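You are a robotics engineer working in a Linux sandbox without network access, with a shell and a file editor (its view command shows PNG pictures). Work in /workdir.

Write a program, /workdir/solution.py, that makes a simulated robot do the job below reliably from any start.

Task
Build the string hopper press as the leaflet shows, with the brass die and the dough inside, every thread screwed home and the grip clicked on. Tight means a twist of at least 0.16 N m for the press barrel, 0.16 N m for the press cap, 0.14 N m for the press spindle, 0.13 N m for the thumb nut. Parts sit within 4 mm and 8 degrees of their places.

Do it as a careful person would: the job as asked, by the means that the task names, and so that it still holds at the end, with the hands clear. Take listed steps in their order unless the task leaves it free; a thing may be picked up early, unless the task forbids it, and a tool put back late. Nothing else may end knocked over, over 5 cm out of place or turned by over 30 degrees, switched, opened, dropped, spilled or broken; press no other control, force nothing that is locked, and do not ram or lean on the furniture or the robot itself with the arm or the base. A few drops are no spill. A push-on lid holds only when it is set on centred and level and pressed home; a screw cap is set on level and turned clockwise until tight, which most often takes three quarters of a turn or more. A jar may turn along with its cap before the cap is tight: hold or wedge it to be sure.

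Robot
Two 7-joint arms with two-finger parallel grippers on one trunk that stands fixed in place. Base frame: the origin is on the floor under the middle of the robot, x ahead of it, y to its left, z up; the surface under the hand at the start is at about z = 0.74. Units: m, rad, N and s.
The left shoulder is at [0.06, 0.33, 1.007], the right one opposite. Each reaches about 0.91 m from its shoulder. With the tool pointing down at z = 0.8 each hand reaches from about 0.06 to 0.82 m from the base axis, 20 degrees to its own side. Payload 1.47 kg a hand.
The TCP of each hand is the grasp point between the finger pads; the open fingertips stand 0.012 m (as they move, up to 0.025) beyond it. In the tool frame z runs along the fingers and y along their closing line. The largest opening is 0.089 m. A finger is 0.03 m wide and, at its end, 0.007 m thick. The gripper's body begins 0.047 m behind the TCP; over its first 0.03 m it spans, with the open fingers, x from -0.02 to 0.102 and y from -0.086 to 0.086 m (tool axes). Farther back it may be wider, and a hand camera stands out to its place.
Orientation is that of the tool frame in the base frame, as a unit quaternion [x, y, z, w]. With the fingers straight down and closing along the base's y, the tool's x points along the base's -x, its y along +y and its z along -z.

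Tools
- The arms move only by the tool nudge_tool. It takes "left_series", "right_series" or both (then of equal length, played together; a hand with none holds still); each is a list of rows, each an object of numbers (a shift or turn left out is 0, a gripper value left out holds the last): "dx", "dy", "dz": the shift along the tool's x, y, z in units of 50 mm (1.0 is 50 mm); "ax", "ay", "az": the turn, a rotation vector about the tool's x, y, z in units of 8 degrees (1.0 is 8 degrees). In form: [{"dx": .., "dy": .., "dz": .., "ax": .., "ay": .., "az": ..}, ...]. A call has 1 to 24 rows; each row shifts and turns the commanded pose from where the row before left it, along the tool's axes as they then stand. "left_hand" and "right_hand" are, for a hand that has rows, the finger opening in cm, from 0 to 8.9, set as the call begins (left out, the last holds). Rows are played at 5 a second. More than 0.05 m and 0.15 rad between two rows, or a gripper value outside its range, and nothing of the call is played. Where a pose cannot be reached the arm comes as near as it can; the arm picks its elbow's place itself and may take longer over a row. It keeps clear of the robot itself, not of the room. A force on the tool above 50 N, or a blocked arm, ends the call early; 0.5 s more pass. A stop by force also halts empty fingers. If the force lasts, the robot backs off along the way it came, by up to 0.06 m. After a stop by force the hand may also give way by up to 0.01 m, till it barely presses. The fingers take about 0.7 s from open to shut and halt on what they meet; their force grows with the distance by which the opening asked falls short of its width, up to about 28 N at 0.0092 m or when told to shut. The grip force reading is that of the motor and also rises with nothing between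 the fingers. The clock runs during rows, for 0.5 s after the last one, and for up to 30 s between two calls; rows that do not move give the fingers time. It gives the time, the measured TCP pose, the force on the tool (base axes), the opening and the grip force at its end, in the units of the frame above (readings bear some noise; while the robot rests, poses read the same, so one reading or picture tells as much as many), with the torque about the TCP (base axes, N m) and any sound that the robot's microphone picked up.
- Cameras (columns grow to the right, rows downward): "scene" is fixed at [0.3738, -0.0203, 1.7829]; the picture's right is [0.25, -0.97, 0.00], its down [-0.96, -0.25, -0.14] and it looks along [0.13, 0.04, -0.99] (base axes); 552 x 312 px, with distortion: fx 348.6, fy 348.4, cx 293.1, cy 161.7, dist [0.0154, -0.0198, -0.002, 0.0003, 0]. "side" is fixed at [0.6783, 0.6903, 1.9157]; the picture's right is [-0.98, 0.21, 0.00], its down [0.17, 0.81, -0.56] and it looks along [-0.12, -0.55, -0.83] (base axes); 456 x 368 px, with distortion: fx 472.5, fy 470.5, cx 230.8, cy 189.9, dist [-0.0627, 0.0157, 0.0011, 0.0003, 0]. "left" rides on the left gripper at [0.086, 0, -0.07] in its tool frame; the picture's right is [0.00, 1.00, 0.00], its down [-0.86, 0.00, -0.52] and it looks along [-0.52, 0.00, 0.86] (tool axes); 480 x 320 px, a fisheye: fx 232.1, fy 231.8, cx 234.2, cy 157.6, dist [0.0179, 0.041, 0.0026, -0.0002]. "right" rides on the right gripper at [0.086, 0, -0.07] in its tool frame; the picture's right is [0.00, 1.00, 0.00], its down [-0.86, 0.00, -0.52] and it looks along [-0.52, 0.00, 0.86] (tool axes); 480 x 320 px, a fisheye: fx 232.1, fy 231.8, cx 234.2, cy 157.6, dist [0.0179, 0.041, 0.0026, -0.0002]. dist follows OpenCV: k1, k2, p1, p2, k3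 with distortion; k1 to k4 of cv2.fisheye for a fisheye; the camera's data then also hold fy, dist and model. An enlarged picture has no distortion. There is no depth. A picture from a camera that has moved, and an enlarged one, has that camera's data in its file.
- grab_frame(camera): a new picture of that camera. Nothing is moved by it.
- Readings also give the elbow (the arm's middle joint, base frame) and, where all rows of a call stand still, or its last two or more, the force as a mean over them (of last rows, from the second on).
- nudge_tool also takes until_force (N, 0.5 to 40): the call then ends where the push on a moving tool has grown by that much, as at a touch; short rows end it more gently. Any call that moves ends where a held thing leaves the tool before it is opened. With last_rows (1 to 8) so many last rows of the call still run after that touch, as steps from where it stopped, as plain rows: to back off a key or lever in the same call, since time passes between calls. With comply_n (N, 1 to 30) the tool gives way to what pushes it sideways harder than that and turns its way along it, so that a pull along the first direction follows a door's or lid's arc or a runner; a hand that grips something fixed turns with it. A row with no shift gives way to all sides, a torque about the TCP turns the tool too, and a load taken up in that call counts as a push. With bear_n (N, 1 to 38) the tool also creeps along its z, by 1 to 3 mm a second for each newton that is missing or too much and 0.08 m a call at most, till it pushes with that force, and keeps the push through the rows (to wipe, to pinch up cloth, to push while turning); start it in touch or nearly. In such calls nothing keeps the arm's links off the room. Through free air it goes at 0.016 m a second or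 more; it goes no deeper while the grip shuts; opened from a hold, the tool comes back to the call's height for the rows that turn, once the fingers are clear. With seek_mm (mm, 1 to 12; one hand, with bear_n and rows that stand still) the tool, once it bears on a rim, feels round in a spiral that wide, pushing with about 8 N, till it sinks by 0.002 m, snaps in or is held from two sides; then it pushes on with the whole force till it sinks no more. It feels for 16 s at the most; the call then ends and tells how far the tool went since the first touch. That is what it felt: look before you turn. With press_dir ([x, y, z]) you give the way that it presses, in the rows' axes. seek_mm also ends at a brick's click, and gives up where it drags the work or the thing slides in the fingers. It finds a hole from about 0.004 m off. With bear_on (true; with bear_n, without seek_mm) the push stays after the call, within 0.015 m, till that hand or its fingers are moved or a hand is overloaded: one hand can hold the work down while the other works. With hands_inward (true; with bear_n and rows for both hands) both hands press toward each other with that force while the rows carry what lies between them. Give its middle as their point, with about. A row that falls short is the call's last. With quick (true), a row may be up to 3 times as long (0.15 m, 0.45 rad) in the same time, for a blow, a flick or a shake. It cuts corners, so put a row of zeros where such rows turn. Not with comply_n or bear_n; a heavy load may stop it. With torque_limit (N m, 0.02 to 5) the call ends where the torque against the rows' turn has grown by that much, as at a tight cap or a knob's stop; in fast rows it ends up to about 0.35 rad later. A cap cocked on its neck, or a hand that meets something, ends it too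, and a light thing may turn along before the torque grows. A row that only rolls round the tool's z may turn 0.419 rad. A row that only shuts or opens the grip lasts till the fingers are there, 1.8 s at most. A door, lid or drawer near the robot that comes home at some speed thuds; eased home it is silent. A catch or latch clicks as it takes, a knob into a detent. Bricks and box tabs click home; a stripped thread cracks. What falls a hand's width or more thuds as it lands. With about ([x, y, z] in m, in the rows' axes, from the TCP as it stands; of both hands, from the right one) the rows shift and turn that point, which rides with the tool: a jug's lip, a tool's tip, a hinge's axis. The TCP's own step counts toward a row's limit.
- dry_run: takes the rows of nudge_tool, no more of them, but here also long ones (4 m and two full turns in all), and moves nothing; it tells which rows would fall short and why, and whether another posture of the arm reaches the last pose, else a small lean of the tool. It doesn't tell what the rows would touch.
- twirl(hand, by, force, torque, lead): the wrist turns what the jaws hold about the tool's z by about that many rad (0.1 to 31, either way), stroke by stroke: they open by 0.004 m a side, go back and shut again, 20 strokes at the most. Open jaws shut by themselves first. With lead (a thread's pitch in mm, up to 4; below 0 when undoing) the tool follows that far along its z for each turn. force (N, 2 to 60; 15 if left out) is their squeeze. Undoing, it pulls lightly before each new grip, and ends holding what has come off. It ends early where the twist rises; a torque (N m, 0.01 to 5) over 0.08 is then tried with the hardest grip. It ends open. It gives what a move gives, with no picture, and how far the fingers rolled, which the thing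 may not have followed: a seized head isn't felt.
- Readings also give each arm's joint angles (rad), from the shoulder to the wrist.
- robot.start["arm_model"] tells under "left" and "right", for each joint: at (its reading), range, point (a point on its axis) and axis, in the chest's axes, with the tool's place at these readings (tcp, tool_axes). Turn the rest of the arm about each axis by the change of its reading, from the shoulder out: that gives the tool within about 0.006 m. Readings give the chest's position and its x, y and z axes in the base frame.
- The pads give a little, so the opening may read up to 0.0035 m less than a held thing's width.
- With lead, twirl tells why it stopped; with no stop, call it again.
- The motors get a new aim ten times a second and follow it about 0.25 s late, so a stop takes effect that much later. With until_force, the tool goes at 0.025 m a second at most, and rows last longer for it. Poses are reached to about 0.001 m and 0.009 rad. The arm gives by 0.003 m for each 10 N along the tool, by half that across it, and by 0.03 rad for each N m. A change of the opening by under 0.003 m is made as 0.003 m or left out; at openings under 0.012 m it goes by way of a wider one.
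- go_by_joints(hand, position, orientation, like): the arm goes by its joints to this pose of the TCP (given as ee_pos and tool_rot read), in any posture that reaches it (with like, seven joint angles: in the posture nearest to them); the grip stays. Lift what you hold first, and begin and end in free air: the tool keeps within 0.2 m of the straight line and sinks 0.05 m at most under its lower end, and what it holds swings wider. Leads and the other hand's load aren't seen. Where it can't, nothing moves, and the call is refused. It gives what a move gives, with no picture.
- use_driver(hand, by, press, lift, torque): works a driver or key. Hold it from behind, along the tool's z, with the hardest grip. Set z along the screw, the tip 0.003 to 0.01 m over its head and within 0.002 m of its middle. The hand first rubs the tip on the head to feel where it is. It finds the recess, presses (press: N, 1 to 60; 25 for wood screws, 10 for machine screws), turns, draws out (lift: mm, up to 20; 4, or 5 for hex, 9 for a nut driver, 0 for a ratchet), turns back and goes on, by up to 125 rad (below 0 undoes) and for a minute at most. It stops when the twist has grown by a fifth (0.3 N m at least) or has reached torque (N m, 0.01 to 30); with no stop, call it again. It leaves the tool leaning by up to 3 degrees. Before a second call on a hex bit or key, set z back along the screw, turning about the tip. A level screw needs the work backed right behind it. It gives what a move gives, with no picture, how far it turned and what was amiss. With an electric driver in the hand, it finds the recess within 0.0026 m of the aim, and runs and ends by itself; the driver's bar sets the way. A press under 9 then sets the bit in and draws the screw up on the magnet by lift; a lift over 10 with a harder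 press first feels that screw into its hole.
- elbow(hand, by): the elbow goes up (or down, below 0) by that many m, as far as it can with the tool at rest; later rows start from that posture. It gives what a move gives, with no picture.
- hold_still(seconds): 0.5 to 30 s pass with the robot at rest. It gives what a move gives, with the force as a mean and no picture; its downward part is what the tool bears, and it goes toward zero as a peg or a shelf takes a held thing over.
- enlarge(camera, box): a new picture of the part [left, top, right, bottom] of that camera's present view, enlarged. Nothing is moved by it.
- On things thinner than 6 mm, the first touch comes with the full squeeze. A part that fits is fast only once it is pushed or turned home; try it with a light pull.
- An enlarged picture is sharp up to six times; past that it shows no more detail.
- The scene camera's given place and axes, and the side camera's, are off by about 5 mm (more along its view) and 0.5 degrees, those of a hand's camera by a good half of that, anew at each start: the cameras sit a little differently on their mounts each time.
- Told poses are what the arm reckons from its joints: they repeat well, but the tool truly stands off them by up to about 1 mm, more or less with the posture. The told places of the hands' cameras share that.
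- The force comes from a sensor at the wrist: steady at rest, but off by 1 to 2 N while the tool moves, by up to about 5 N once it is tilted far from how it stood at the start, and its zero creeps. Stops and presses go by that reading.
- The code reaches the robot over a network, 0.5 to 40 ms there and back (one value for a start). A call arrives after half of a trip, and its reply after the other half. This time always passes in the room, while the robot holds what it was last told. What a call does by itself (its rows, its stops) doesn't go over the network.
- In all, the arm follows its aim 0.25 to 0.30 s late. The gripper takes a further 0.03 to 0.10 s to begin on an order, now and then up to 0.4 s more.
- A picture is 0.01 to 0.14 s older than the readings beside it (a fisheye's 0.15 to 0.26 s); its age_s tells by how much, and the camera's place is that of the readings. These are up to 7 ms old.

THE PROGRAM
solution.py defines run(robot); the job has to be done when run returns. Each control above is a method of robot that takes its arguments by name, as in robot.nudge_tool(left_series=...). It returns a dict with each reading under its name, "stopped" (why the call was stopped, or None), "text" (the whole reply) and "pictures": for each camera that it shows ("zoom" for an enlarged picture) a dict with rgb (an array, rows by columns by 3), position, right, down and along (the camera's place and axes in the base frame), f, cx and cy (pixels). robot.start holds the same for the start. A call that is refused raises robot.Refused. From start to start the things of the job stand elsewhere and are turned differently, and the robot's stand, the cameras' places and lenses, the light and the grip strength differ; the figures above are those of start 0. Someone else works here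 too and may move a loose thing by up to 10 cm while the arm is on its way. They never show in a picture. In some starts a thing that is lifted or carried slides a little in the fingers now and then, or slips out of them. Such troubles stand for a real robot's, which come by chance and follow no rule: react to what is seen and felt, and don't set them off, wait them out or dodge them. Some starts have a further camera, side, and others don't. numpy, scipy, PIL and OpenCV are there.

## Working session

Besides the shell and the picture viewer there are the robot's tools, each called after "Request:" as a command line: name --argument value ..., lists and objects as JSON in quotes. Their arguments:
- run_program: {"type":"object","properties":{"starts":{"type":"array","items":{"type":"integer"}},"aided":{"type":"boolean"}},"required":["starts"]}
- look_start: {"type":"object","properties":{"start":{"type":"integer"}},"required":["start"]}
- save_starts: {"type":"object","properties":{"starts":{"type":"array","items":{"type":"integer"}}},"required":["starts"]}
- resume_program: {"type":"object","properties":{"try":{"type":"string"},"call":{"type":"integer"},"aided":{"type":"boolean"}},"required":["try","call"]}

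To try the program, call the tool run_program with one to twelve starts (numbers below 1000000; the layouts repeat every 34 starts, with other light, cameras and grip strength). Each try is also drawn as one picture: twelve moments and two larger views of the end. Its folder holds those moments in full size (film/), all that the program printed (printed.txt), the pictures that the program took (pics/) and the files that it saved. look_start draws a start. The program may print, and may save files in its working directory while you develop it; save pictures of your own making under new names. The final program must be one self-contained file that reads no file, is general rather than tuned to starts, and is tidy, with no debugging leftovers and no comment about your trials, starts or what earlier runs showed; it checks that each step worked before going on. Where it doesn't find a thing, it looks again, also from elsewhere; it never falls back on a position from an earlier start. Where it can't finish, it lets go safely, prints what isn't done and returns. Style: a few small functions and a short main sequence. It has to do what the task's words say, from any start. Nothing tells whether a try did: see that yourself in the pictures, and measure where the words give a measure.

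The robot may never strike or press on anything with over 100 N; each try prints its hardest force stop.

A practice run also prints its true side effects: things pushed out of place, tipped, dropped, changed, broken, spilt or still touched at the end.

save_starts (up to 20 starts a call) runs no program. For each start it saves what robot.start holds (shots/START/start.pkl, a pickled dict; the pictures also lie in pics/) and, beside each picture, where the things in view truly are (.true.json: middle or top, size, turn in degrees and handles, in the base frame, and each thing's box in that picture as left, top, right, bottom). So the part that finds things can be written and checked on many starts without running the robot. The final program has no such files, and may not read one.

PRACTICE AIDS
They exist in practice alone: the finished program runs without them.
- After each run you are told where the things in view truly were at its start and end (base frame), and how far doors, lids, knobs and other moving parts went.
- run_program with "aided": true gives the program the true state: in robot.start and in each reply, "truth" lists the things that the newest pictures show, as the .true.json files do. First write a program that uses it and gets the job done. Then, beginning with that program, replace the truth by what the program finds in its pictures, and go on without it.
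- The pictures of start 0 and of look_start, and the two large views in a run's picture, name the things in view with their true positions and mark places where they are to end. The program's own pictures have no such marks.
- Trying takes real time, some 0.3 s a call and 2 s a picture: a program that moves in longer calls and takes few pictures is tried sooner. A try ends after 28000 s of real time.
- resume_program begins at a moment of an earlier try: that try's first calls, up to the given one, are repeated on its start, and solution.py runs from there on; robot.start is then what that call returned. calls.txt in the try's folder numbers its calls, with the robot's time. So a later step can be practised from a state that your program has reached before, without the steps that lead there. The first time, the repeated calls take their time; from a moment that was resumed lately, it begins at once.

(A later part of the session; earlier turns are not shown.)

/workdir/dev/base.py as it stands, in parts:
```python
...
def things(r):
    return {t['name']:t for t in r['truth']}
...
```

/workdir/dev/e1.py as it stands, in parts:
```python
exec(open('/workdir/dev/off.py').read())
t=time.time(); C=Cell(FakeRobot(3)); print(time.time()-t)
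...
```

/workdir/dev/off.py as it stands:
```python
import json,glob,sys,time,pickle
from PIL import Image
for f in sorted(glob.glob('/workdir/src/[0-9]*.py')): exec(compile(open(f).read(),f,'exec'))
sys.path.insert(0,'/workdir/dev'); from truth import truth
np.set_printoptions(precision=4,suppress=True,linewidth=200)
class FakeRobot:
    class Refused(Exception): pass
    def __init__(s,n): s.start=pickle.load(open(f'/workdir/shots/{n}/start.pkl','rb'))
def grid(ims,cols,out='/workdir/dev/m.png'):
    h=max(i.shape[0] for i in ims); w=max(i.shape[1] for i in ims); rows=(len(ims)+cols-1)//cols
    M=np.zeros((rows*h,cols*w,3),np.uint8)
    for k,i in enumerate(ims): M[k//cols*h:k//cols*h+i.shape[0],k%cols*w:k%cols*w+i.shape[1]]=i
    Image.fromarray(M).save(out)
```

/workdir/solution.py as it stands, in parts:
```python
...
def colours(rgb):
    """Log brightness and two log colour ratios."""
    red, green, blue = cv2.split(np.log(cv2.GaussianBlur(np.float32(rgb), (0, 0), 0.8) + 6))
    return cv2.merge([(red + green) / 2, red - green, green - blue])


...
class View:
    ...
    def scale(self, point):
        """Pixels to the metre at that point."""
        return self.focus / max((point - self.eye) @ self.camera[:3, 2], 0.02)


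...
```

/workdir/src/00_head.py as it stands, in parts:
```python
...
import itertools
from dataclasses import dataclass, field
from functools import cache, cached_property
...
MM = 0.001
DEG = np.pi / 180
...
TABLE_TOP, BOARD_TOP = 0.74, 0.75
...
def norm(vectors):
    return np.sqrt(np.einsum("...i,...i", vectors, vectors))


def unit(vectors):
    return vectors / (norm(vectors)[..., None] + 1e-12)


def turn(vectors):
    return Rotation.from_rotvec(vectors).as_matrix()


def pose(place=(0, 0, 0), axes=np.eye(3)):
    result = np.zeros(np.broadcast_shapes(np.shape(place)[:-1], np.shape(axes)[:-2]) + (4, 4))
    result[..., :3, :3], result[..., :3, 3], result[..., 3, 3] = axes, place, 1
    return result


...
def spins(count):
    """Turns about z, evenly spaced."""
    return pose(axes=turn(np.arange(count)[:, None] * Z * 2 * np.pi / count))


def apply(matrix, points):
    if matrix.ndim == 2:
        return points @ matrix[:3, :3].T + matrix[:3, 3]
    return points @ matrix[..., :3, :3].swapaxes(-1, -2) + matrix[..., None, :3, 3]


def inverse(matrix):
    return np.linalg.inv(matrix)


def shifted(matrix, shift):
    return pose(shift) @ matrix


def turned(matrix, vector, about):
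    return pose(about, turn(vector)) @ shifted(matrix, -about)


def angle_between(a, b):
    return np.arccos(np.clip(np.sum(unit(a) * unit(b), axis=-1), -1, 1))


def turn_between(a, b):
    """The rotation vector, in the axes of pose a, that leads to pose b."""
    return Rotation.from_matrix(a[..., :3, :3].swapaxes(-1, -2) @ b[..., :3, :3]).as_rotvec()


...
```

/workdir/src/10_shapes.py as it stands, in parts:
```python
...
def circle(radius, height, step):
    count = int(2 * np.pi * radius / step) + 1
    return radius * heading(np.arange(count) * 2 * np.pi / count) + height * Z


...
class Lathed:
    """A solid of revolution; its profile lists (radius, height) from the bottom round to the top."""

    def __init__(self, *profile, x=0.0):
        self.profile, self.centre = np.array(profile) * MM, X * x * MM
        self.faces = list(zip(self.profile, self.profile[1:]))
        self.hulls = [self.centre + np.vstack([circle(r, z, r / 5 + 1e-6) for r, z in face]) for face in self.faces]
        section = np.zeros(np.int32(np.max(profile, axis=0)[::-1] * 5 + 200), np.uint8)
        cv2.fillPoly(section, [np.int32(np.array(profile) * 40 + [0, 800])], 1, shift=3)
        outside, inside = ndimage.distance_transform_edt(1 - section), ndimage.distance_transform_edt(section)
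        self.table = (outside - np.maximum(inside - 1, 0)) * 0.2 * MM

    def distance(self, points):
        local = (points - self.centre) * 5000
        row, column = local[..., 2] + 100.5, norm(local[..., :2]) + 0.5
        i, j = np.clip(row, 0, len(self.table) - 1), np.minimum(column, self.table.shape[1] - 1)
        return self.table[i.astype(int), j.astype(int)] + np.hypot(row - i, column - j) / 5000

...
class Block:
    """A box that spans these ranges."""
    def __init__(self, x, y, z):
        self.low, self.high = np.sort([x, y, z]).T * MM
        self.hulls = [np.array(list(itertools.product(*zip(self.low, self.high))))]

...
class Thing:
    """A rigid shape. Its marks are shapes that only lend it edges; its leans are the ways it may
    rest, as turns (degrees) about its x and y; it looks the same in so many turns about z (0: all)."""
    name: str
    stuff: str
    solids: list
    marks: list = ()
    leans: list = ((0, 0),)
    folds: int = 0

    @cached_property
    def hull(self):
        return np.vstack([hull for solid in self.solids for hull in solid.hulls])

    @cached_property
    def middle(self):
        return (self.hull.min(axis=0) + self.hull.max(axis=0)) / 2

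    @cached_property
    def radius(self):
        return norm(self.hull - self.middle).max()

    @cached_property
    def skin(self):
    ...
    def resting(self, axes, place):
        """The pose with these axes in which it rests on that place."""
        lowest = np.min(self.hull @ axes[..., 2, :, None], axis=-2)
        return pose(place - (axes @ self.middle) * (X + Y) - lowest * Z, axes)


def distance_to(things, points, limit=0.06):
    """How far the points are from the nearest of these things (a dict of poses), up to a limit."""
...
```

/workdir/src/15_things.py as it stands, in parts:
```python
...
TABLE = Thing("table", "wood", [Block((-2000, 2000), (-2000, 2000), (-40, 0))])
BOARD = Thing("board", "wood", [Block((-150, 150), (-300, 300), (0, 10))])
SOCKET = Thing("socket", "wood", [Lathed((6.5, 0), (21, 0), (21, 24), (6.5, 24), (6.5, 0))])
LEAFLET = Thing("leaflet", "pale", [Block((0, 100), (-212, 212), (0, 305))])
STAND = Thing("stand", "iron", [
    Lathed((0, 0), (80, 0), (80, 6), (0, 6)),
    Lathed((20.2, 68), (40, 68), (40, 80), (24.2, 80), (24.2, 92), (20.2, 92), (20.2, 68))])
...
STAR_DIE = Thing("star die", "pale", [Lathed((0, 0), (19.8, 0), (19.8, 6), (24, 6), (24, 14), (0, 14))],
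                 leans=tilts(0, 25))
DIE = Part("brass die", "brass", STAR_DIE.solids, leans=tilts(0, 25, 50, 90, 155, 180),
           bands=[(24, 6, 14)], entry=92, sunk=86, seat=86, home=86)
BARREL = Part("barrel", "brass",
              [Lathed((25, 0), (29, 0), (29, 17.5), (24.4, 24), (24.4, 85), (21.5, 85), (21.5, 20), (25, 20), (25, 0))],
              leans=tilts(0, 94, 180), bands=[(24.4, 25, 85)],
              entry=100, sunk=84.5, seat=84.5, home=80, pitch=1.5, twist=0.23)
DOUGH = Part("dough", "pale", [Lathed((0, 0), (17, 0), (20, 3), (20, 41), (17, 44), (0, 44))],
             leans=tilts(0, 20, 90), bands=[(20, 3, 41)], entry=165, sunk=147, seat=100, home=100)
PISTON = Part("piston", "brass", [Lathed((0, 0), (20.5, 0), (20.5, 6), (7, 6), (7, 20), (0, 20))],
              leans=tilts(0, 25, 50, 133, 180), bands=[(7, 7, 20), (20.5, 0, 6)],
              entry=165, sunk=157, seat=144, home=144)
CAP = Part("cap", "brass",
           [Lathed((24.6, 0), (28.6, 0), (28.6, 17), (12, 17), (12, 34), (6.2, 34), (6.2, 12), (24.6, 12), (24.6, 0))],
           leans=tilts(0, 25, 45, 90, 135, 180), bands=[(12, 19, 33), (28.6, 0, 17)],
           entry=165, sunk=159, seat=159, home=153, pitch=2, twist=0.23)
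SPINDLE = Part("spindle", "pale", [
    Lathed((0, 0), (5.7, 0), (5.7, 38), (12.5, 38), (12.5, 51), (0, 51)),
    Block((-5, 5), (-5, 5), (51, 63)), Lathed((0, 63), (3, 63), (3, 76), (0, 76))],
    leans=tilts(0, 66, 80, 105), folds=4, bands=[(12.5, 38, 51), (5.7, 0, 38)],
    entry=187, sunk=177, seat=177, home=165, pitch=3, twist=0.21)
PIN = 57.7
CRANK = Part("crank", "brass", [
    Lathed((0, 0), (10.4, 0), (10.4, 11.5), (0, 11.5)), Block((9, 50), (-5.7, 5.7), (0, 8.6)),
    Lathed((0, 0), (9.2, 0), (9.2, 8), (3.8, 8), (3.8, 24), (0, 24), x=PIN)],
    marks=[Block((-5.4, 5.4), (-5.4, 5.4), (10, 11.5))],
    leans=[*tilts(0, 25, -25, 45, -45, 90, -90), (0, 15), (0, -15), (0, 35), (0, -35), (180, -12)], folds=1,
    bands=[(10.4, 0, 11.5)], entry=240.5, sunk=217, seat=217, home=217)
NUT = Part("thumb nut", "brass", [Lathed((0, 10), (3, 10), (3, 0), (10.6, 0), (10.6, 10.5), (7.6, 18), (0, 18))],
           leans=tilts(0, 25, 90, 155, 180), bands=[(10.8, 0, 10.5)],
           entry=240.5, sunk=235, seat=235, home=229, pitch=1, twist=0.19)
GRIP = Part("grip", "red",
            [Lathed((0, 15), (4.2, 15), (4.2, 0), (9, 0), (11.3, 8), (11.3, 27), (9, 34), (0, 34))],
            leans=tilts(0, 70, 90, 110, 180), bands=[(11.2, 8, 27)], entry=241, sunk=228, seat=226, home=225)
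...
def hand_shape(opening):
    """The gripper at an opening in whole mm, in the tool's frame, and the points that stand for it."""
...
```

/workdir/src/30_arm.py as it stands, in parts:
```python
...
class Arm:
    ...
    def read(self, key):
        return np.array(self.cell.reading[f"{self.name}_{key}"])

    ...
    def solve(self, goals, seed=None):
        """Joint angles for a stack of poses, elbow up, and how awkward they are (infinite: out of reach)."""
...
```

View /workdir/dev/m.png

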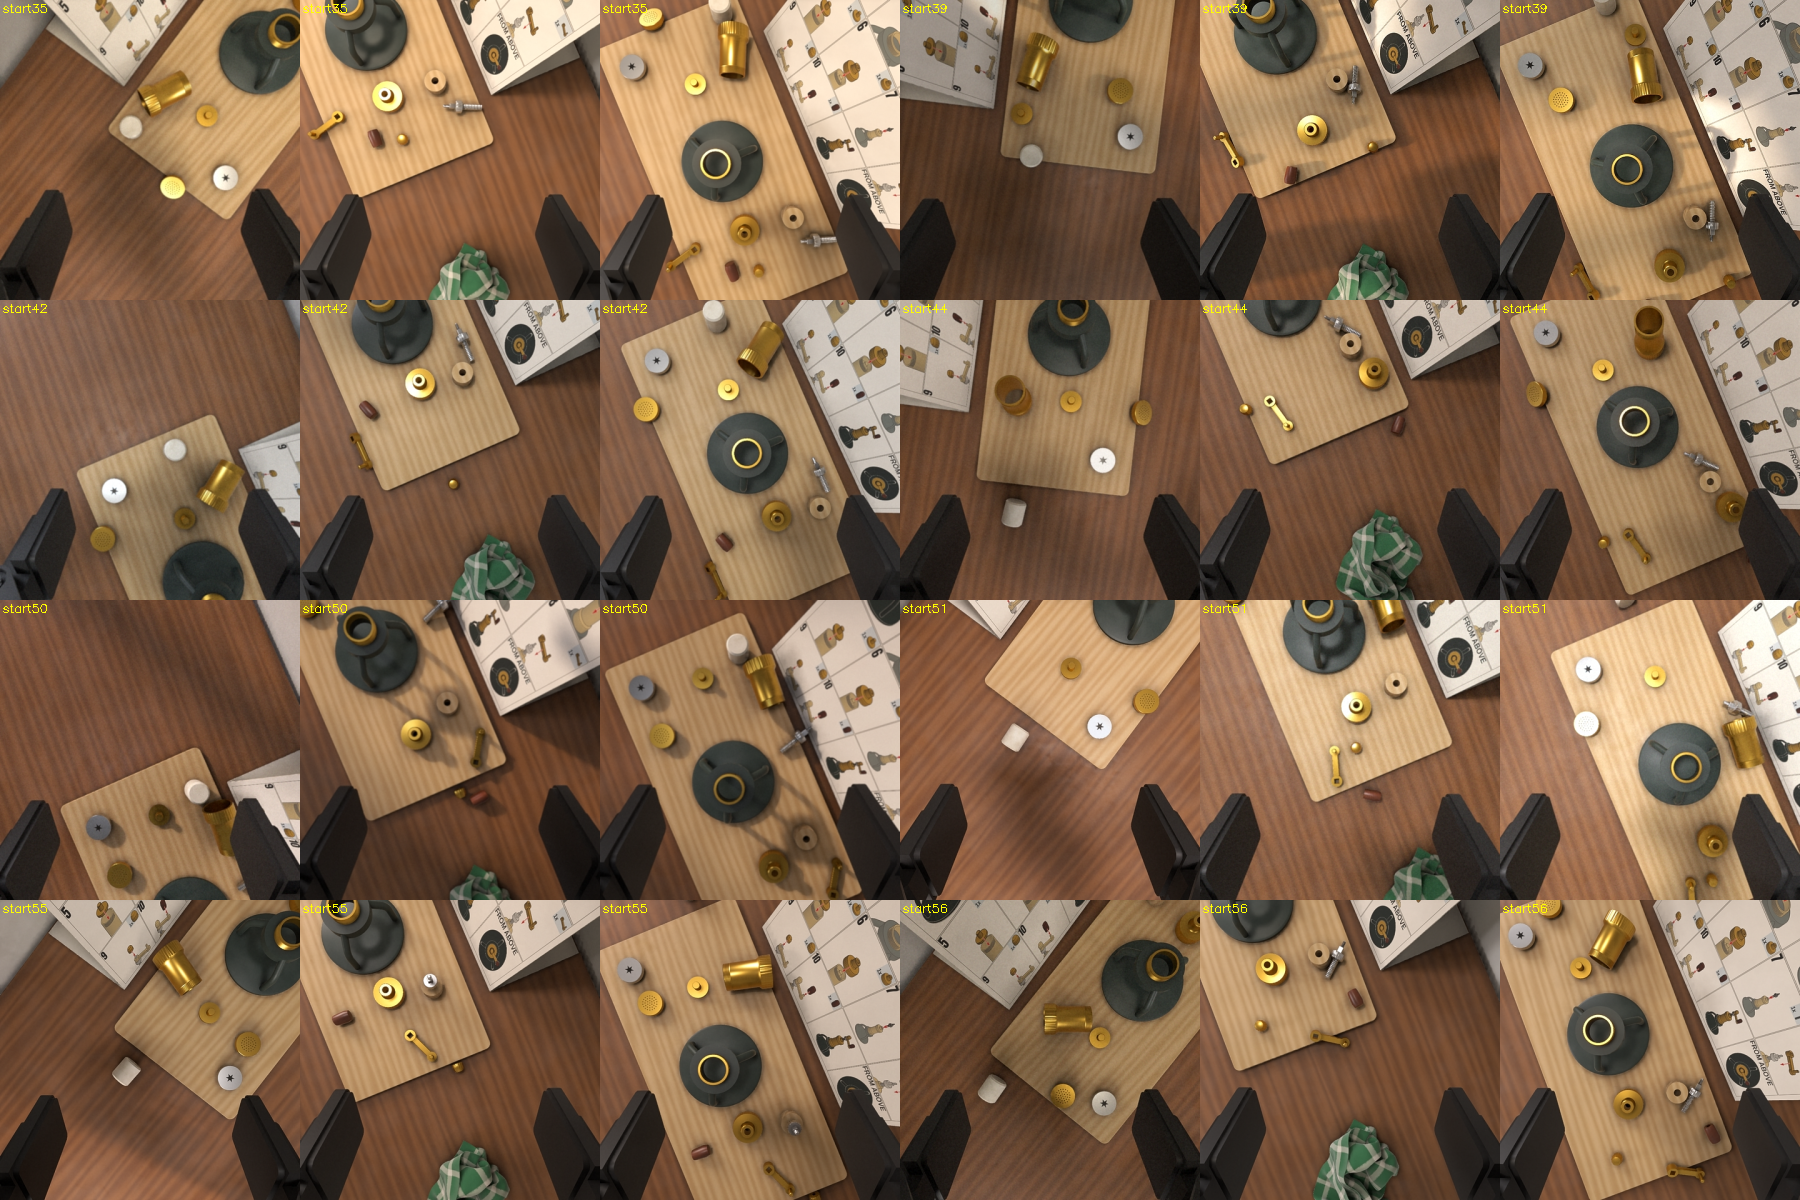

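```bash
cd /workdir; cat > src/20_vision.py <<'E'


# ---------------------------------------------------------------- pictures

def colours(rgb):
    """Log brightness and two log colour ratios."""
    red, green, blue = cv2.split(np.log(cv2.GaussianBlur(np.float32(rgb), (0, 0), 0.8) + 6))
    return cv2.merge([(red + green) / 2, red - green, green - blue])


def sample(image, pixels):
    return cv2.remap(image, np.float32(pixels), None, cv2.INTER_LINEAR, borderMode=cv2.BORDER_REPLICATE)


@dataclass
class Lens:
    """What is learnt of a hand's camera: how it truly sits, and how the board looks to it."""
    correction: np.ndarray = field(default_factory=lambda: np.eye(4))
    board_colour: np.ndarray = None


@dataclass
class View:
    """An undistorted picture, with its camera's told pose and the things that may be in the way."""
    colours: np.ndarray
    lens: Lens
    told: np.ndarray
    focus: float
    centre: np.ndarray
    blockers: dict

    @property
    def camera(self):
        return self.told @ self.lens.correction

    @property
    def eye(self):
        return self.camera[:3, 3]

    @property
    def shape(self):
        return self.colours.shape[:2]

    def project(self, points):
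        local = apply(inverse(self.camera), points)
        return local[..., :2] / np.maximum(local[..., 2:], 0.005) * self.focus + self.centre

    def at_height(self, pixels, height):
        flat = (pixels - self.centre) / self.focus
        rays = np.concatenate([flat, np.ones_like(flat[..., :1])], axis=-1) @ self.camera[:3, :3].T
        return self.eye + rays * (height - self.eye[2]) / np.minimum(rays[..., 2:], -0.01)

    def scale(self, point):
        """Pixels to the metre at that point."""
        return self.focus / max((point - self.eye) @ self.camera[:3, 2], 0.02)

    def shows(self, points, things):
        """Which points lie in the picture and are not hidden by these things."""
        pixels = self.project(points)
        probes = points[:, None] + unit(self.eye - points)[:, None] * np.geomspace(MM, 0.3, 36)[:, None]
        probes = np.where(norm(probes - points[:, None])[..., None] < norm(self.eye - points)[:, None, None], probes, self.eye)
        return np.all((pixels > 3) & (pixels < np.array(self.shape[::-1]) - 4), axis=1) & (
            distance_to(things, probes, MM).min(axis=1) > -0.3 * MM)

    def silhouette(self, thing, where):
        return draw(thing, self.project(apply(where, thing.hull)), self.shape)

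    def likeness(self, colours, stuff):
        """How much these colours look like that stuff, from 0 to 1."""
        bright, red, yellow = np.moveaxis(colours - self.lens.board_colour, -1, 0)
        measure = {"brass": (yellow - 0.28) / 0.25,
                   "pale": (-0.16 - yellow) / 0.12,
                   "iron": np.minimum((-0.13 - red) / 0.1, (-0.4 - bright) / 0.3),
                   "red": (red - yellow - 0.3) / 0.15,
                   "wood": np.minimum((0.07 - red) / 0.1, (yellow + 0.15) / 0.1)}[stuff]
        return np.clip(0.5 + measure, 0, 1)


def draw(thing, pixels, shape):
    """The thing's silhouette, given the pixels of its hull's points."""
    mask = np.zeros(shape, np.float32)
    for hull in np.split(np.int32(np.clip(pixels, -4000, 4000) * 16), thing.hull_starts):
        cv2.fillConvexPoly(mask, cv2.convexHull(hull), 1, shift=4)
    return mask


# ---------------------------------------------------------------- fitting a shape to the edges in pictures

def crossings(thing, where, view, width, rims):
    """For the points in sight on the thing's outline (and rims): their own coordinates, the planes
    through the eye that touch the edge there (normal, in the camera's axes), and how well the picture
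    shows an edge at offsets across."""
    scale = view.scale(apply(where, thing.middle))
    points, ways = thing.edges(apply(inverse(where), view.eye), thing.radius / 14)
    pixels = view.project(apply(where, points))
    along = unit(view.project(apply(where, points + ways * 0.1 * MM)) - pixels)
    across = along[:, ::-1] * [1, -1]
    outward = -np.diff(sample(view.silhouette(thing, where), pixels[:, None] + across[:, None] * [[-2.5], [2.5]]))[:, 0]
    across[outward < 0] *= -1
    outline = np.abs(outward) > 0.5
    keep = outline | rims
    keep[keep] = view.shows(apply(where, points[keep]), {**view.blockers, thing: where})
    points, pixels, along, across, outline = points[keep], pixels[keep], along[keep], across[keep], outline[keep]
    step = max(width * scale / 6, 0.5)
    offsets = np.arange(-30, 31) * step
    lines = pixels[:, None] + offsets[:, None] * across[:, None]
    if not len(points):
        return points, pixels, across, offsets, np.zeros((0, len(offsets))), outline
    profile = np.mean([sample(view.colours, lines + k * along[:, None]) for k in (-1.5, 0, 1.5)], axis=0)
    span = max(round(1 / step), 1)
    strength = norm((np.roll(profile, span, axis=1) - np.roll(profile, -span, axis=1)) * [1, 1.5, 1])
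    like = ndimage.uniform_filter1d(view.likeness(profile, thing.stuff), 2 * span + 1, axis=1)
    fall = np.roll(like, 2 * span + 1, axis=1) - np.roll(like, -2 * span - 1, axis=1)
    peak = (strength / (ndimage.maximum_filter1d(strength, 2 * span + 1, axis=1) + 1e-6))**8
    evidence = peak * strength**2 / (strength**2 + 0.06**2) * np.where(outline[:, None], np.clip(0.4 + fall, 0.05, 1), 0.5)
    return points, pixels, across, offsets[6:-6], evidence[:, 6:-6], outline


def pull(thing, where, view, width, found):
    """How far each edge point is drawn across its edge, how firmly, and what moves of the thing and
    of the camera would take it there."""
    points, pixels, across, offsets, evidence, _ = found
    world = apply(where, points)
    local = apply(inverse(view.camera), world)
    scales = view.focus / local[:, 2]
    apart = (offsets - np.sum((view.project(world) - pixels) * across, axis=1)[:, None]) / scales[:, None]
    weights = evidence * np.exp(-0.5 * (apart / width)**2)
    mass = weights.sum(axis=1)
    way = np.column_stack([across, -np.sum(across * local[:, :2], axis=1) / local[:, 2]])
    world_way = way @ view.camera[:3, :3].T
    effect = np.hstack([world_way, np.cross(world - apply(where, thing.middle), world_way), -way, -np.cross(local, way)])
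    return (weights * apart).sum(axis=1) / (mass + 1e-6), mass / (mass + 0.5), effect


def fit(thing, where, views, reach, slack, calibrate=False):
    """Moves the thing till its edges lie on those in the pictures. It may be off by reach, and is
    held to its first pose as loosely as slack says: mm across and up, degrees of tilt and of spin.
    With calibrate, the camera's seat is corrected along with it."""
    looseness = np.array(slack)[[0, 0, 1, 2, 2, 3]] * np.repeat([MM, DEG], 3)
    stiffness = (MM / np.r_[looseness, np.repeat([3 * MM, 0.5 * DEG], 3) * (1 if calibrate else 1e-6)])**2
    finest, moved = 1 / views[0].scale(apply(where, thing.middle)), np.zeros(12)
    for width in np.geomspace(max(reach / 2, finest), finest, 6):
        found = [crossings(thing, where, view, width, width < 0.8 * MM or width < 1.5 * finest) for view in views]
        for _ in range(6):
            apart, firmness, effect = map(np.concatenate, zip(*(pull(thing, where, view, width, edges)
                                                                for view, edges in zip(views, found))))
            step = np.linalg.solve(effect.T * firmness @ effect + np.diag(stiffness),
                                   effect.T @ (firmness * apart) - stiffness * moved)
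            where = shifted(turned(where, step[3:6], apply(where, thing.middle)), step[:3])
            moved += step
            if calibrate:
                views[0].lens.correction = views[0].lens.correction @ pose(step[6:9], turn(step[9:]))
    return where


def borne_out(thing, where, views):
    """The share of the thing's outline that the pictures show, and a score in which each rim counts
    for it where it is seen and against it where it is not."""
    shown, outline = [], []
    for view in views:
        *_, offsets, evidence, outer = crossings(thing, where, view, 0, True)
        shown += list((evidence * np.exp(-0.5 * (offsets / 2)**2)).max(axis=1, initial=0))
        outline += list(outer)
    shown, outline = np.array(shown), np.array(outline, bool)
    count = outline.sum() + 5
    return shown[outline].sum() / count, (shown[outline].sum() + np.sum(2 * shown[~outline] - 0.4)) / count
E
python - <<'E'
s=open('/workdir/src/10_shapes.py').read()
s=s.replace('''    @cached_property
    def middle(self):''','''    @cached_property
    def hull_starts(self):
        return np.cumsum([len(hull) for solid in self.solids for hull in solid.hulls])[:-1]

    @cached_property
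    def middle(self):''')
open('/workdir/src/10_shapes.py','w').write(s)
s=open('/workdir/dev/off.py').read()
s+='''
NAMES={'brass die':DIE,'press barrel':BARREL,'rice dough roll':DOUGH,'press piston':PISTON,'press cap':CAP,'press spindle':SPINDLE,'press crank':CRANK,'thumb nut':NUT,'crank grip':GRIP,'steel star die':STAR_DIE}
RUNS=sorted(glob.glob('/workdir/runs/02[34]_start*'))
def load(r):
    d=pickle.load(open(r+'/data.pkl','rb')); lenses={'left':Lens(),'right':Lens()}; V=[]
    for s in d['shots']:
        v=View(colours(s['rgb']),lenses[s['arm']],s['camera'],s['focus'],s['centre'],{hand_shape(round(s['opening']/MM))[0]:s['tool']})
        v.tag,v.arm,v.rgb=s['tag'],s['arm'],s['rgb']; V.append(v)
    T=d['truth']; S=np.array([*T['press stand']['centre'][:2],BOARD_TOP])
    for v in V[:2]:
        p=v.at_height(np.stack(np.meshgrid(np.arange(480),np.arange(480)),-1),BOARD_TOP)
        ring=(abs(norm(p-S)-0.125)<0.02)&(v.silhouette(*next(iter(v.blockers.items())))==0)
        v.lens.board_colour=np.median(v.colours[ring],axis=0)
    return V,T,S,lenses
def overlay(v,items,zoom=1,crop=None):
    im=cv2.resize(v.rgb,None,fx=zoom,fy=zoom,interpolation=cv2.INTER_CUBIC)
    for thing,where in items:
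        p,_=thing.edges(apply(inverse(where),v.eye),thing.radius/22); w=apply(where,p); w=w[v.shows(w,{**v.blockers,thing:where})] if len(w) else w
        for x,y in (v.project(w)+0.5)*zoom-0.5: cv2.circle(im,(int(x*16),int(y*16)),12,(0,255,255),-1,cv2.LINE_AA,4)
    if crop:
        thing,where=items[0]; c=apply(where,thing.middle); px=v.project(c)*zoom; h=thing.radius*v.scale(c)*zoom*1.15
        im=cv2.resize(cv2.getRectSubPix(im,(int(2*h),int(2*h)),tuple(map(float,px))),(crop,crop),interpolation=cv2.INTER_AREA)
    return im
'''
open('/workdir/dev/off.py','w').write(s)
E
cat > dev/t.py <<'E'
import sys; sys.path.insert(0,'/workdir/dev')
from off import *
ims=[]
for r in RUNS:
    V,T,S,lenses=load(r); out=[]
    for arm in lenses:
        vs=[v for v in V if v.tag=='calib' and v.arm==arm]; t=time.time()
        w=fit(STAND,pose(S+[.003,.002,0]),vs,8*MM,(20,1,0.05,0.01),True)
        C=lenses[arm].correction
        out.append(f"{(w[:3,3]-S)*1000} c {C[:3,3]*1000} {turn_between(np.eye(4),C)/DEG} {np.round(borne_out(STAND,w,vs),2)} {time.time()-t:.1f}s")
        if r==RUNS[0] and arm=='left': ims+=[overlay(v,[(STAND,w)]) for v in vs]
    np.set_printoptions(precision=2); print(r[-2:],*out,sep=' | ')
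grid(ims[1:],4)
E
python dev/t.py
```

```text
41 | [-1.6741 -0.2391 -0.129 ] c [-2.1035  0.3983 -4.7428] [ 0.2836 -0.0229  0.578 ] [0.75 1.92] 0.2s | [-0.5541 -0.3656  0.2135] c [ 1.7252  2.7306 -1.0375] [ 0.2472 -0.1097 -0.19  ] [0.81 1.91] 0.2s
35 | [-0.8  -0.27  0.05] c [-3.17  1.93 -0.07] [-0.12  0.18  0.16] [0.86 2.11] 0.2s | [ 0.98 -0.42  0.15] c [-1.24 -1.58 -3.72] [-0.05 -0.12 -0.  ] [0.85 1.99] 0.2s
39 | [-1.49  0.26  0.63] c [ 1.52 -0.5  10.24] [-0.04  0.05  0.02] [0.84 2.21] 0.2s | [-0.4  -0.21  0.51] c [0.08 0.92 2.14] [ 0.09 -0.3  -0.01] [0.78 2.  ] 0.2s
42 | [ 1.62 -2.37 -0.58] c [-3.33  1.61 -4.45] [ 0.19 -0.16 -0.03] [0.74 1.77] 0.2s | [ 0.3   0.7  -1.97] c [-1.16 -0.01 -3.04] [ 0.53 -0.08  0.23] [0.85 1.94] 0.2s
44 | [-1.79 -1.09 -0.32] c [-2.09 -0.23  3.16] [ 0.15 -0.31  0.1 ] [0.77 2.09] 0.2s | [-0.06 -1.22 -0.63] c [-1.6   2.6  -1.52] [ 0.17 -0.13 -0.04] [0.85 2.05] 0.2s
50 | [-1.08 -0.17 -0.11] c [ 3.25 -1.64  0.33] [0.56 0.06 0.52] [0.81 2.02] 0.2s | [-0.06 -0.67 -0.56] c [-1.2   4.38  1.5 ] [0.03 0.1  0.06] [0.84 2.01] 0.2s
51 | [ 1.87  1.9  -0.34] c [ 0.77  4.78 -3.23] [ 0.02  0.   -0.01] [0.87 2.08] 0.2s | [-0.07  0.63 -0.36] c [1.93 0.35 1.64] [ 0.08  0.12 -0.18] [0.84 2.05] 0.2s
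55 | [-2.24 -1.11 -0.25] c [ 0.63 -1.37 -2.91] [ 0.18 -0.06 -0.01] [0.76 1.96] 0.2s | [-0.09 -0.    0.35] c [1.1  1.72 0.74] [-0.11 -0.16  0.45] [0.85 2.12] 0.2s
56 | [-1.15  0.71 -0.42] c [-0.77  0.85 -5.37] [0.03 0.18 0.1 ] [0.73 2.  ] 0.2s | [-0.04 -0.62 -0.13] c [ 0.95  2.66 -0.72] [-0.01 -0.09  0.2 ] [0.85 1.99] 0.2s
64 | [-1.56  0.57  0.  ] c [-0.11 -0.94  3.25] [ 0.01  0.44 -0.09] [0.81 2.18] 0.2s | [-0.11  0.72 -0.29] c [ 0.89  2.78 -0.95] [-0.16 -0.03 -0.07] [0.79 2.  ] 0.2s
65 | [ 0.68  1.35 -1.2 ] c [-3.57  0.62  0.77] [ 0.07 -0.02 -0.2 ] [0.8  1.89] 0.2s | [-0.56  0.11 -0.39] c [-0.4   1.4   0.05] [0.23 0.1  0.14] [0.84 1.98] 0.2s
```

View /workdir/dev/m.png

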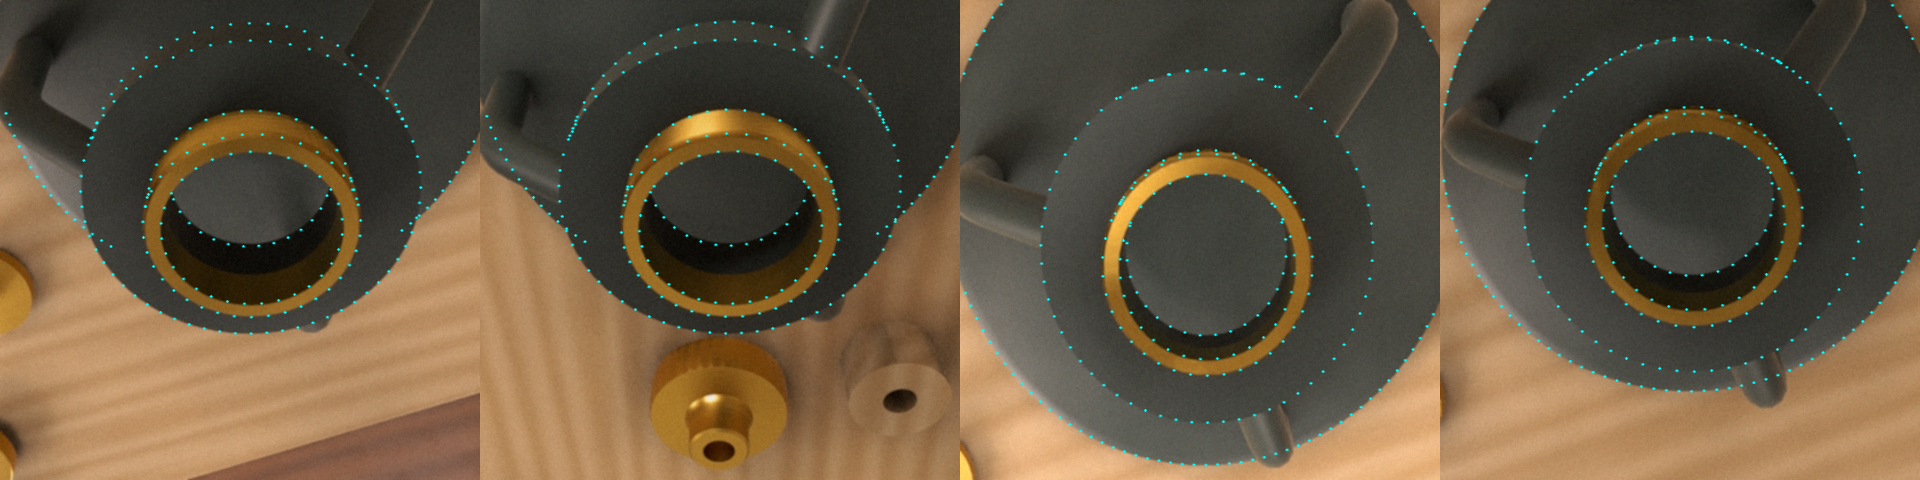

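```bash
cd /workdir; python - <<'E'
s=open('/workdir/src/10_shapes.py').read()
s=s.replace('''    def __init__(self, *profile, x=0.0):
        self.profile, self.centre = np.array(profile) * MM, X * x * MM''','''    def __init__(self, *profile, at=(0, 0, 0)):
        self.profile, self.centre = np.array(profile) * MM, np.array(at) * MM''')
s=s.replace('''    def distance(self, points):
        return np.min([solid.distance''','''    @cached_property
    def attitudes(self):
        """The axes with which it may rest."""
        turns = spins(min(4 * round(self.radius / 0.005), 60))[:, :3, :3]
        return np.vstack([turns[:None if self.folds == 1 or lean[0] % 180 else 1] @ turn(np.array([*lean, 0]) * DEG)
                          for lean in self.leans])

    def distance(self, points):
        return np.min([solid.distance''')
open('/workdir/src/10_shapes.py','w').write(s)
s=open('/workdir/src/15_things.py').read()
s=s.replace("x=PIN)","at=(PIN, 0, 0))")
s=s.replace('''BOARD = Thing("board", "wood", [Block((-150, 150), (-300, 300), (0, 10))])
SOCKET = Thing("socket", "wood", [Lathed((6.5, 0), (21, 0), (21, 24), (6.5, 24), (6.5, 0))])
''','''BOARD = Thing("board", "wood", [Block((-150, 150), (-300, 300), (0, 10)),
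                                Lathed((6.5, 0), (21, 0), (21, 24), (6.5, 24), (6.5, 0), at=(85, -150, 10))], folds=1)
''')
open('/workdir/src/15_things.py','w').write(s)
s=open('/workdir/src/00_head.py').read()
s=s.replace("from dataclasses import dataclass, field","from dataclasses import dataclass, field, replace")
open('/workdir/src/00_head.py','w').write(s)
E
cat > src/25_find.py <<'E'


# ---------------------------------------------------------------- finding things

def guesses(thing, view, places):
    """Resting poses in which the thing's silhouette covers a patch of its colour, with how well."""
    zoom = 20 / thing.radius / view.scale(view.at_height(view.centre, BOARD_TOP))
    view = replace(view, colours=cv2.resize(view.colours, None, fx=zoom, fy=zoom, interpolation=cv2.INTER_AREA),
                   focus=view.focus * zoom, centre=(view.centre + 0.5) * zoom - 0.5)
    like = view.likeness(view.colours, thing.stuff)
    patches = cv2.GaussianBlur(like, (0, 0), 5, borderType=cv2.BORDER_CONSTANT)
    peaks = np.argwhere((patches > 0.3) & (patches == ndimage.maximum_filter(patches, 15)))[:, ::-1]
    like = np.pad(like, 45)
    for peak in peaks:
        spot = view.at_height(peak, BOARD_TOP + min(thing.middle[2], 0.02))
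        if not view.shows(spot[None], {**view.blockers, **fixtures(places, thing)})[0]:
            continue
        spot[2] = BOARD_TOP if thing is not BOARD and over_board(places, spot) else TABLE_TOP
        for where in thing.resting(thing.attitudes, spot):
            middle = apply(where, thing.middle)
            mask = draw(thing, view.project(apply(where, thing.hull)) - view.project(middle) + 27, (55, 55))
            ring = cv2.dilate(mask, np.ones((5, 5))) - mask
            scores = cv2.matchTemplate(like[peak[1]:peak[1] + 91, peak[0]:peak[0] + 91],
                                       mask / mask.sum() - ring / ring.sum(), cv2.TM_CCORR)
            _, score, _, corner = cv2.minMaxLoc(scores)
            yield score, shifted(where, view.at_height(peak + corner - 18, middle[2]) - middle)


def fixtures(places, but=None):
    return {thing: places[thing] for thing in (STAND, LEAFLET) if thing in places and thing is not but}


def over_board(places, point):
    return BOARD not in places or BOARD.solids[0].distance(apply(inverse(places[BOARD]), point) * (X + Y)) < MM


def alike(thing, a, b):
    ends = thing.middle + thing.radius * np.array([Z, -Z, X * (thing.folds == 1)])
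    return norm(apply(a, ends) - apply(b, ends)).max() < thing.radius / 2


def rating(thing, where, views, places):
    """How well the pictures bear out this pose, and whether the thing would rest on something in it."""
    gap = distance_to({other: at for other, at in places.items() if other is not thing}, apply(where, thing.hull)).min()
    outline, score = borne_out(thing, where, views)
    return outline + score - max(abs(gap) - 3 * MM, 0) / (10 * MM)


def candidates(thing, views, places, count):
    """The best few guesses for the thing's pose, fitted to the pictures, with their ratings."""
    chosen = []
    for score, where in sorted((guess for view in views for guess in guesses(thing, view, places)), key=lambda g: -g[0]):
        if len(chosen) < count and score > 0.25 and not any(alike(thing, where, other) for other in chosen):
            chosen.append(where)
    tilt = 10 if len(thing.leans) > 1 else 0.01
    for where in chosen:
        where = fit(thing, where, views, 3 * MM + thing.radius / 12, (10, 2, tilt, 10))
        yield rating(thing, where, views, places), thing, where
E
cat > dev/t.py <<'E'
import sys; sys.path.insert(0,'/workdir/dev')
from off import *
np.set_printoptions(precision=1)
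ALL={}
for r in RUNS:
    V,T,S,lenses=load(r)
    for arm in lenses: w=fit(STAND,pose(S),[v for v in V if v.tag=='calib' and v.arm==arm],8*MM,(20,1,0.05,0.01),True)
    b=T['beech board']; places={TABLE:pose(TABLE_TOP*Z),BOARD:pose([*b['centre'][:2],TABLE_TOP],turn(Z*(b['yaw']+90)*DEG)),STAND:pose(S),LEAFLET:pose([b['centre'][0]+0.185,b['centre'][1],TABLE_TOP],turn(Y*31*DEG))}
    out=[]; t=time.time()
    for n,part in NAMES.items():
        vs=[v for v in V if v.tag==part.name]
        if not vs: continue
        for v in vs: v.blockers.update(fixtures(places))
        c=sorted(candidates(part,vs,places,6),key=lambda c:-c[0])
        if not c: out.append(part.name+' none'); continue
        s,_,w=c[0]; ALL[r[-2:],part.name]=(w,{a:l.correction for a,l in lenses.items()})
        out.append(f"{part.name[-5:]} {s:.1f} e{norm(apply(w,part.middle)-T[n]['centre'])*1000:.0f} t{angle_between(w[:3,2],Z)/DEG:.0f}/{T[n]['tilt']}")
    print(r[-2:],' | '.join(out),f'{time.time()-t:.0f}s')
pickle.dump(ALL,open('dev/fits.pkl','wb'))
E
python dev/t.py
```

```text
Traceback (most recent call last):
  File "/workdir/dev/t.py", line 14, in <module>
    c=sorted(candidates(part,vs,places,6),key=lambda c:-c[0])
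  File "/workdir/src/25_find.py", line 57, in candidates
    where = fit(thing, where, views, 3 * MM + thing.radius / 12, (10, 2, tilt, 10))
  File "/workdir/src/20_vision.py", line 143, in fit
    found = [crossings(thing, where, view, width, width < 0.8 * MM or width < 1.5 * finest) for view in views]
             ~~~~~~~~~^^^^^^^^^^^^^^^^^^^^^^^^^^^^^^^^^^^^^^^^^^^^^^^^^^^^^^^^^^^^^^^^^^^^^
  File "/workdir/src/20_vision.py", line 102, in crossings
    keep[keep] = view.shows(apply(where, points[keep]), {**view.blockers, thing: where})
                 ~~~~~~~~~~^^^^^^^^^^^^^^^^^^^^^^^^^^^^^^^^^^^^^^^^^^^^^^^^^^^^^^^^^^^^^
  File "/workdir/src/20_vision.py", line 63, in shows
    distance_to(things, probes, MM).min(axis=1) > -0.3 * MM)
    ~~~~~~~~~~~^^^^^^^^^^^^^^^^^^^^
  File "/workdir/src/10_shapes.py", line 125, in distance_to
    low, high = points.reshape(-1, 3).min(axis=0), points.reshape(-1, 3).max(axis=0)
                ~~~~~~~~~~~~~~~~~~~~~~~~~^^^^^^^^
ValueError: zero-size array to reduction operation minimum which has no identity
```

```bash
cd /workdir; python - <<'E'
s=open('/workdir/src/10_shapes.py').read()
s=s.replace("low, high = points.reshape(-1, 3).min(axis=0), points.reshape(-1, 3).max(axis=0)","low, high = points.reshape(-1, 3).min(axis=0, initial=9), points.reshape(-1, 3).max(axis=0, initial=-9)")
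open('/workdir/src/10_shapes.py','w').write(s)
E
python dev/t.py
```

```text
41 s die 1.5 e1 t0/0 | arrel 1.8 e2 t0/0 | dough 1.8 e2 t0/0 | iston 1.8 e1 t1/0 | cap 1.5 e0 t0/0 | indle 0.8 e1 t73/72 | crank 1.7 e1 t18/18 | b nut 1.3 e1 t176/180 | grip 0.6 e1 t88/88 10s
35 s die 1.3 e2 t24/23 | arrel 1.5 e1 t94/94 | dough 1.7 e1 t0/0 | iston 1.7 e1 t1/0 | cap 1.5 e1 t0/0 | indle 0.8 e1 t81/80 | crank 1.7 e1 t1/0 | b nut 1.1 e1 t3/0 | grip 0.6 e1 t90/88 10s
39 s die 1.4 e2 t0/0 | arrel 1.6 e2 t94/94 | dough 1.8 e2 t0/0 | iston 1.8 e2 t0/0 | cap 1.5 e0 t0/0 | indle 0.6 e135 t95/81 | crank 1.8 e0 t29/29 | b nut 1.1 e1 t10/0 | grip 0.6 e1 t77/88 10s
42 s die 1.5 e3 t0/0 | arrel 1.5 e4 t94/94 | dough 1.4 e3 t0/0 | iston 1.7 e3 t0/0 | cap 1.6 e3 t0/0 | indle 0.2 e81 t109/80 | crank 1.8 e2 t43/42 | b nut 1.2 e2 t5/0 | grip 0.6 e3 t86/88 10s
44 s die 1.4 e3 t31/30 | arrel 1.8 e2 t0/0 | dough 1.8 e2 t90/90 | iston 1.7 e2 t0/0 | cap 1.7 e2 t0/0 | indle 0.4 e80 t95/81 | crank 1.9 e1 t1/0 | b nut 1.2 e2 t3/0 | grip 0.6 e2 t100/88 11s
50 s die 1.4 e1 t1/0 | arrel 1.6 e1 t94/94 | dough 1.7 e2 t0/0 | iston 1.7 e1 t1/0 | cap 1.5 e1 t1/0 | indle 0.3 e69 t11/80 | crank 1.6 e1 t2/0 | b nut 0.9 e4 t18/90 | grip 0.6 e2 t89/88 10s
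51 s die 1.4 e3 t0/0 | arrel 1.6 e1 t94/94 | dough 1.5 e3 t90/90 | iston 2.0 e2 t1/0 | cap 1.5 e1 t0/0 | indle 0.2 e67 t11/66 | crank 1.9 e1 t1/0 | b nut 1.3 e1 t9/0 | grip 0.7 e2 t95/88 11s
55 s die 1.4 e2 t0/0 | arrel 1.6 e3 t94/94 | dough 1.7 e2 t90/90 | iston 1.8 e2 t1/0 | cap 1.6 e1 t1/0 | indle 0.3 e99 t109/0 | crank 1.9 e0 t0/0 | b nut 1.0 e1 t77/90 | grip 0.5 e1 t86/88 10s
56 s die 1.4 e1 t1/0 | arrel 1.6 e2 t94/94 | dough 1.6 e2 t90/90 | iston 1.7 e1 t1/0 | cap 1.5 e0 t0/0 | indle 0.8 e1 t80/80 | crank 1.7 e1 t21/20 | b nut 1.0 e1 t6/0 | grip 0.5 e1 t94/88 10s
64 s die 1.3 e2 t1/0 | arrel 1.6 e2 t94/94 | dough 1.5 e1 t0/0 | iston 1.8 e1 t0/0 | cap 1.5 e1 t0/0 | indle 0.3 e71 t10/80 | crank 1.8 e0 t1/0 | b nut 1.1 e3 t31/33 | grip 0.4 e1 t84/88 10s
65 s die 1.4 e3 t21/21 | arrel 1.5 e2 t0/0 | dough 1.1 e2 t0/0 | iston 1.7 e2 t1/0 | cap 1.6 e1 t0/0 | indle 0.3 e19 t78/81 | crank 1.8 e1 t17/17 | b nut 1.3 e1 t178/180 | grip 0.6 e1 t91/88 10s
```

```bash
cd /workdir; cat >> dev/off.py <<'E'
def fitted(r,name):
    ALL=pickle.load(open('/workdir/dev/fits.pkl','rb')); V,T,S,lenses=load([x for x in RUNS if x.endswith(r)][0]); w,C=ALL[r,name]
    for a in C: lenses[a].correction=C[a]
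    return w,[v for v in V if v.tag==name]
E
cat > dev/t2.py <<'E'
import sys; sys.path.insert(0,'/workdir/dev')
from off import *
ims=[]
for r,p in [a.split(':') for a in sys.argv[1:]]:
    part=globals()[p]; w,vs=fitted(r,part.name)
    ims+=[overlay(v,[(part,w)],3,330) for v in vs]
grid(ims,6)
E
python dev/t2.py 35:SPINDLE 56:SPINDLE 41:NUT 55:NUT 41:GRIP 35:GRIP 44:DIE 35:CAP
```

```text
(no output)
```

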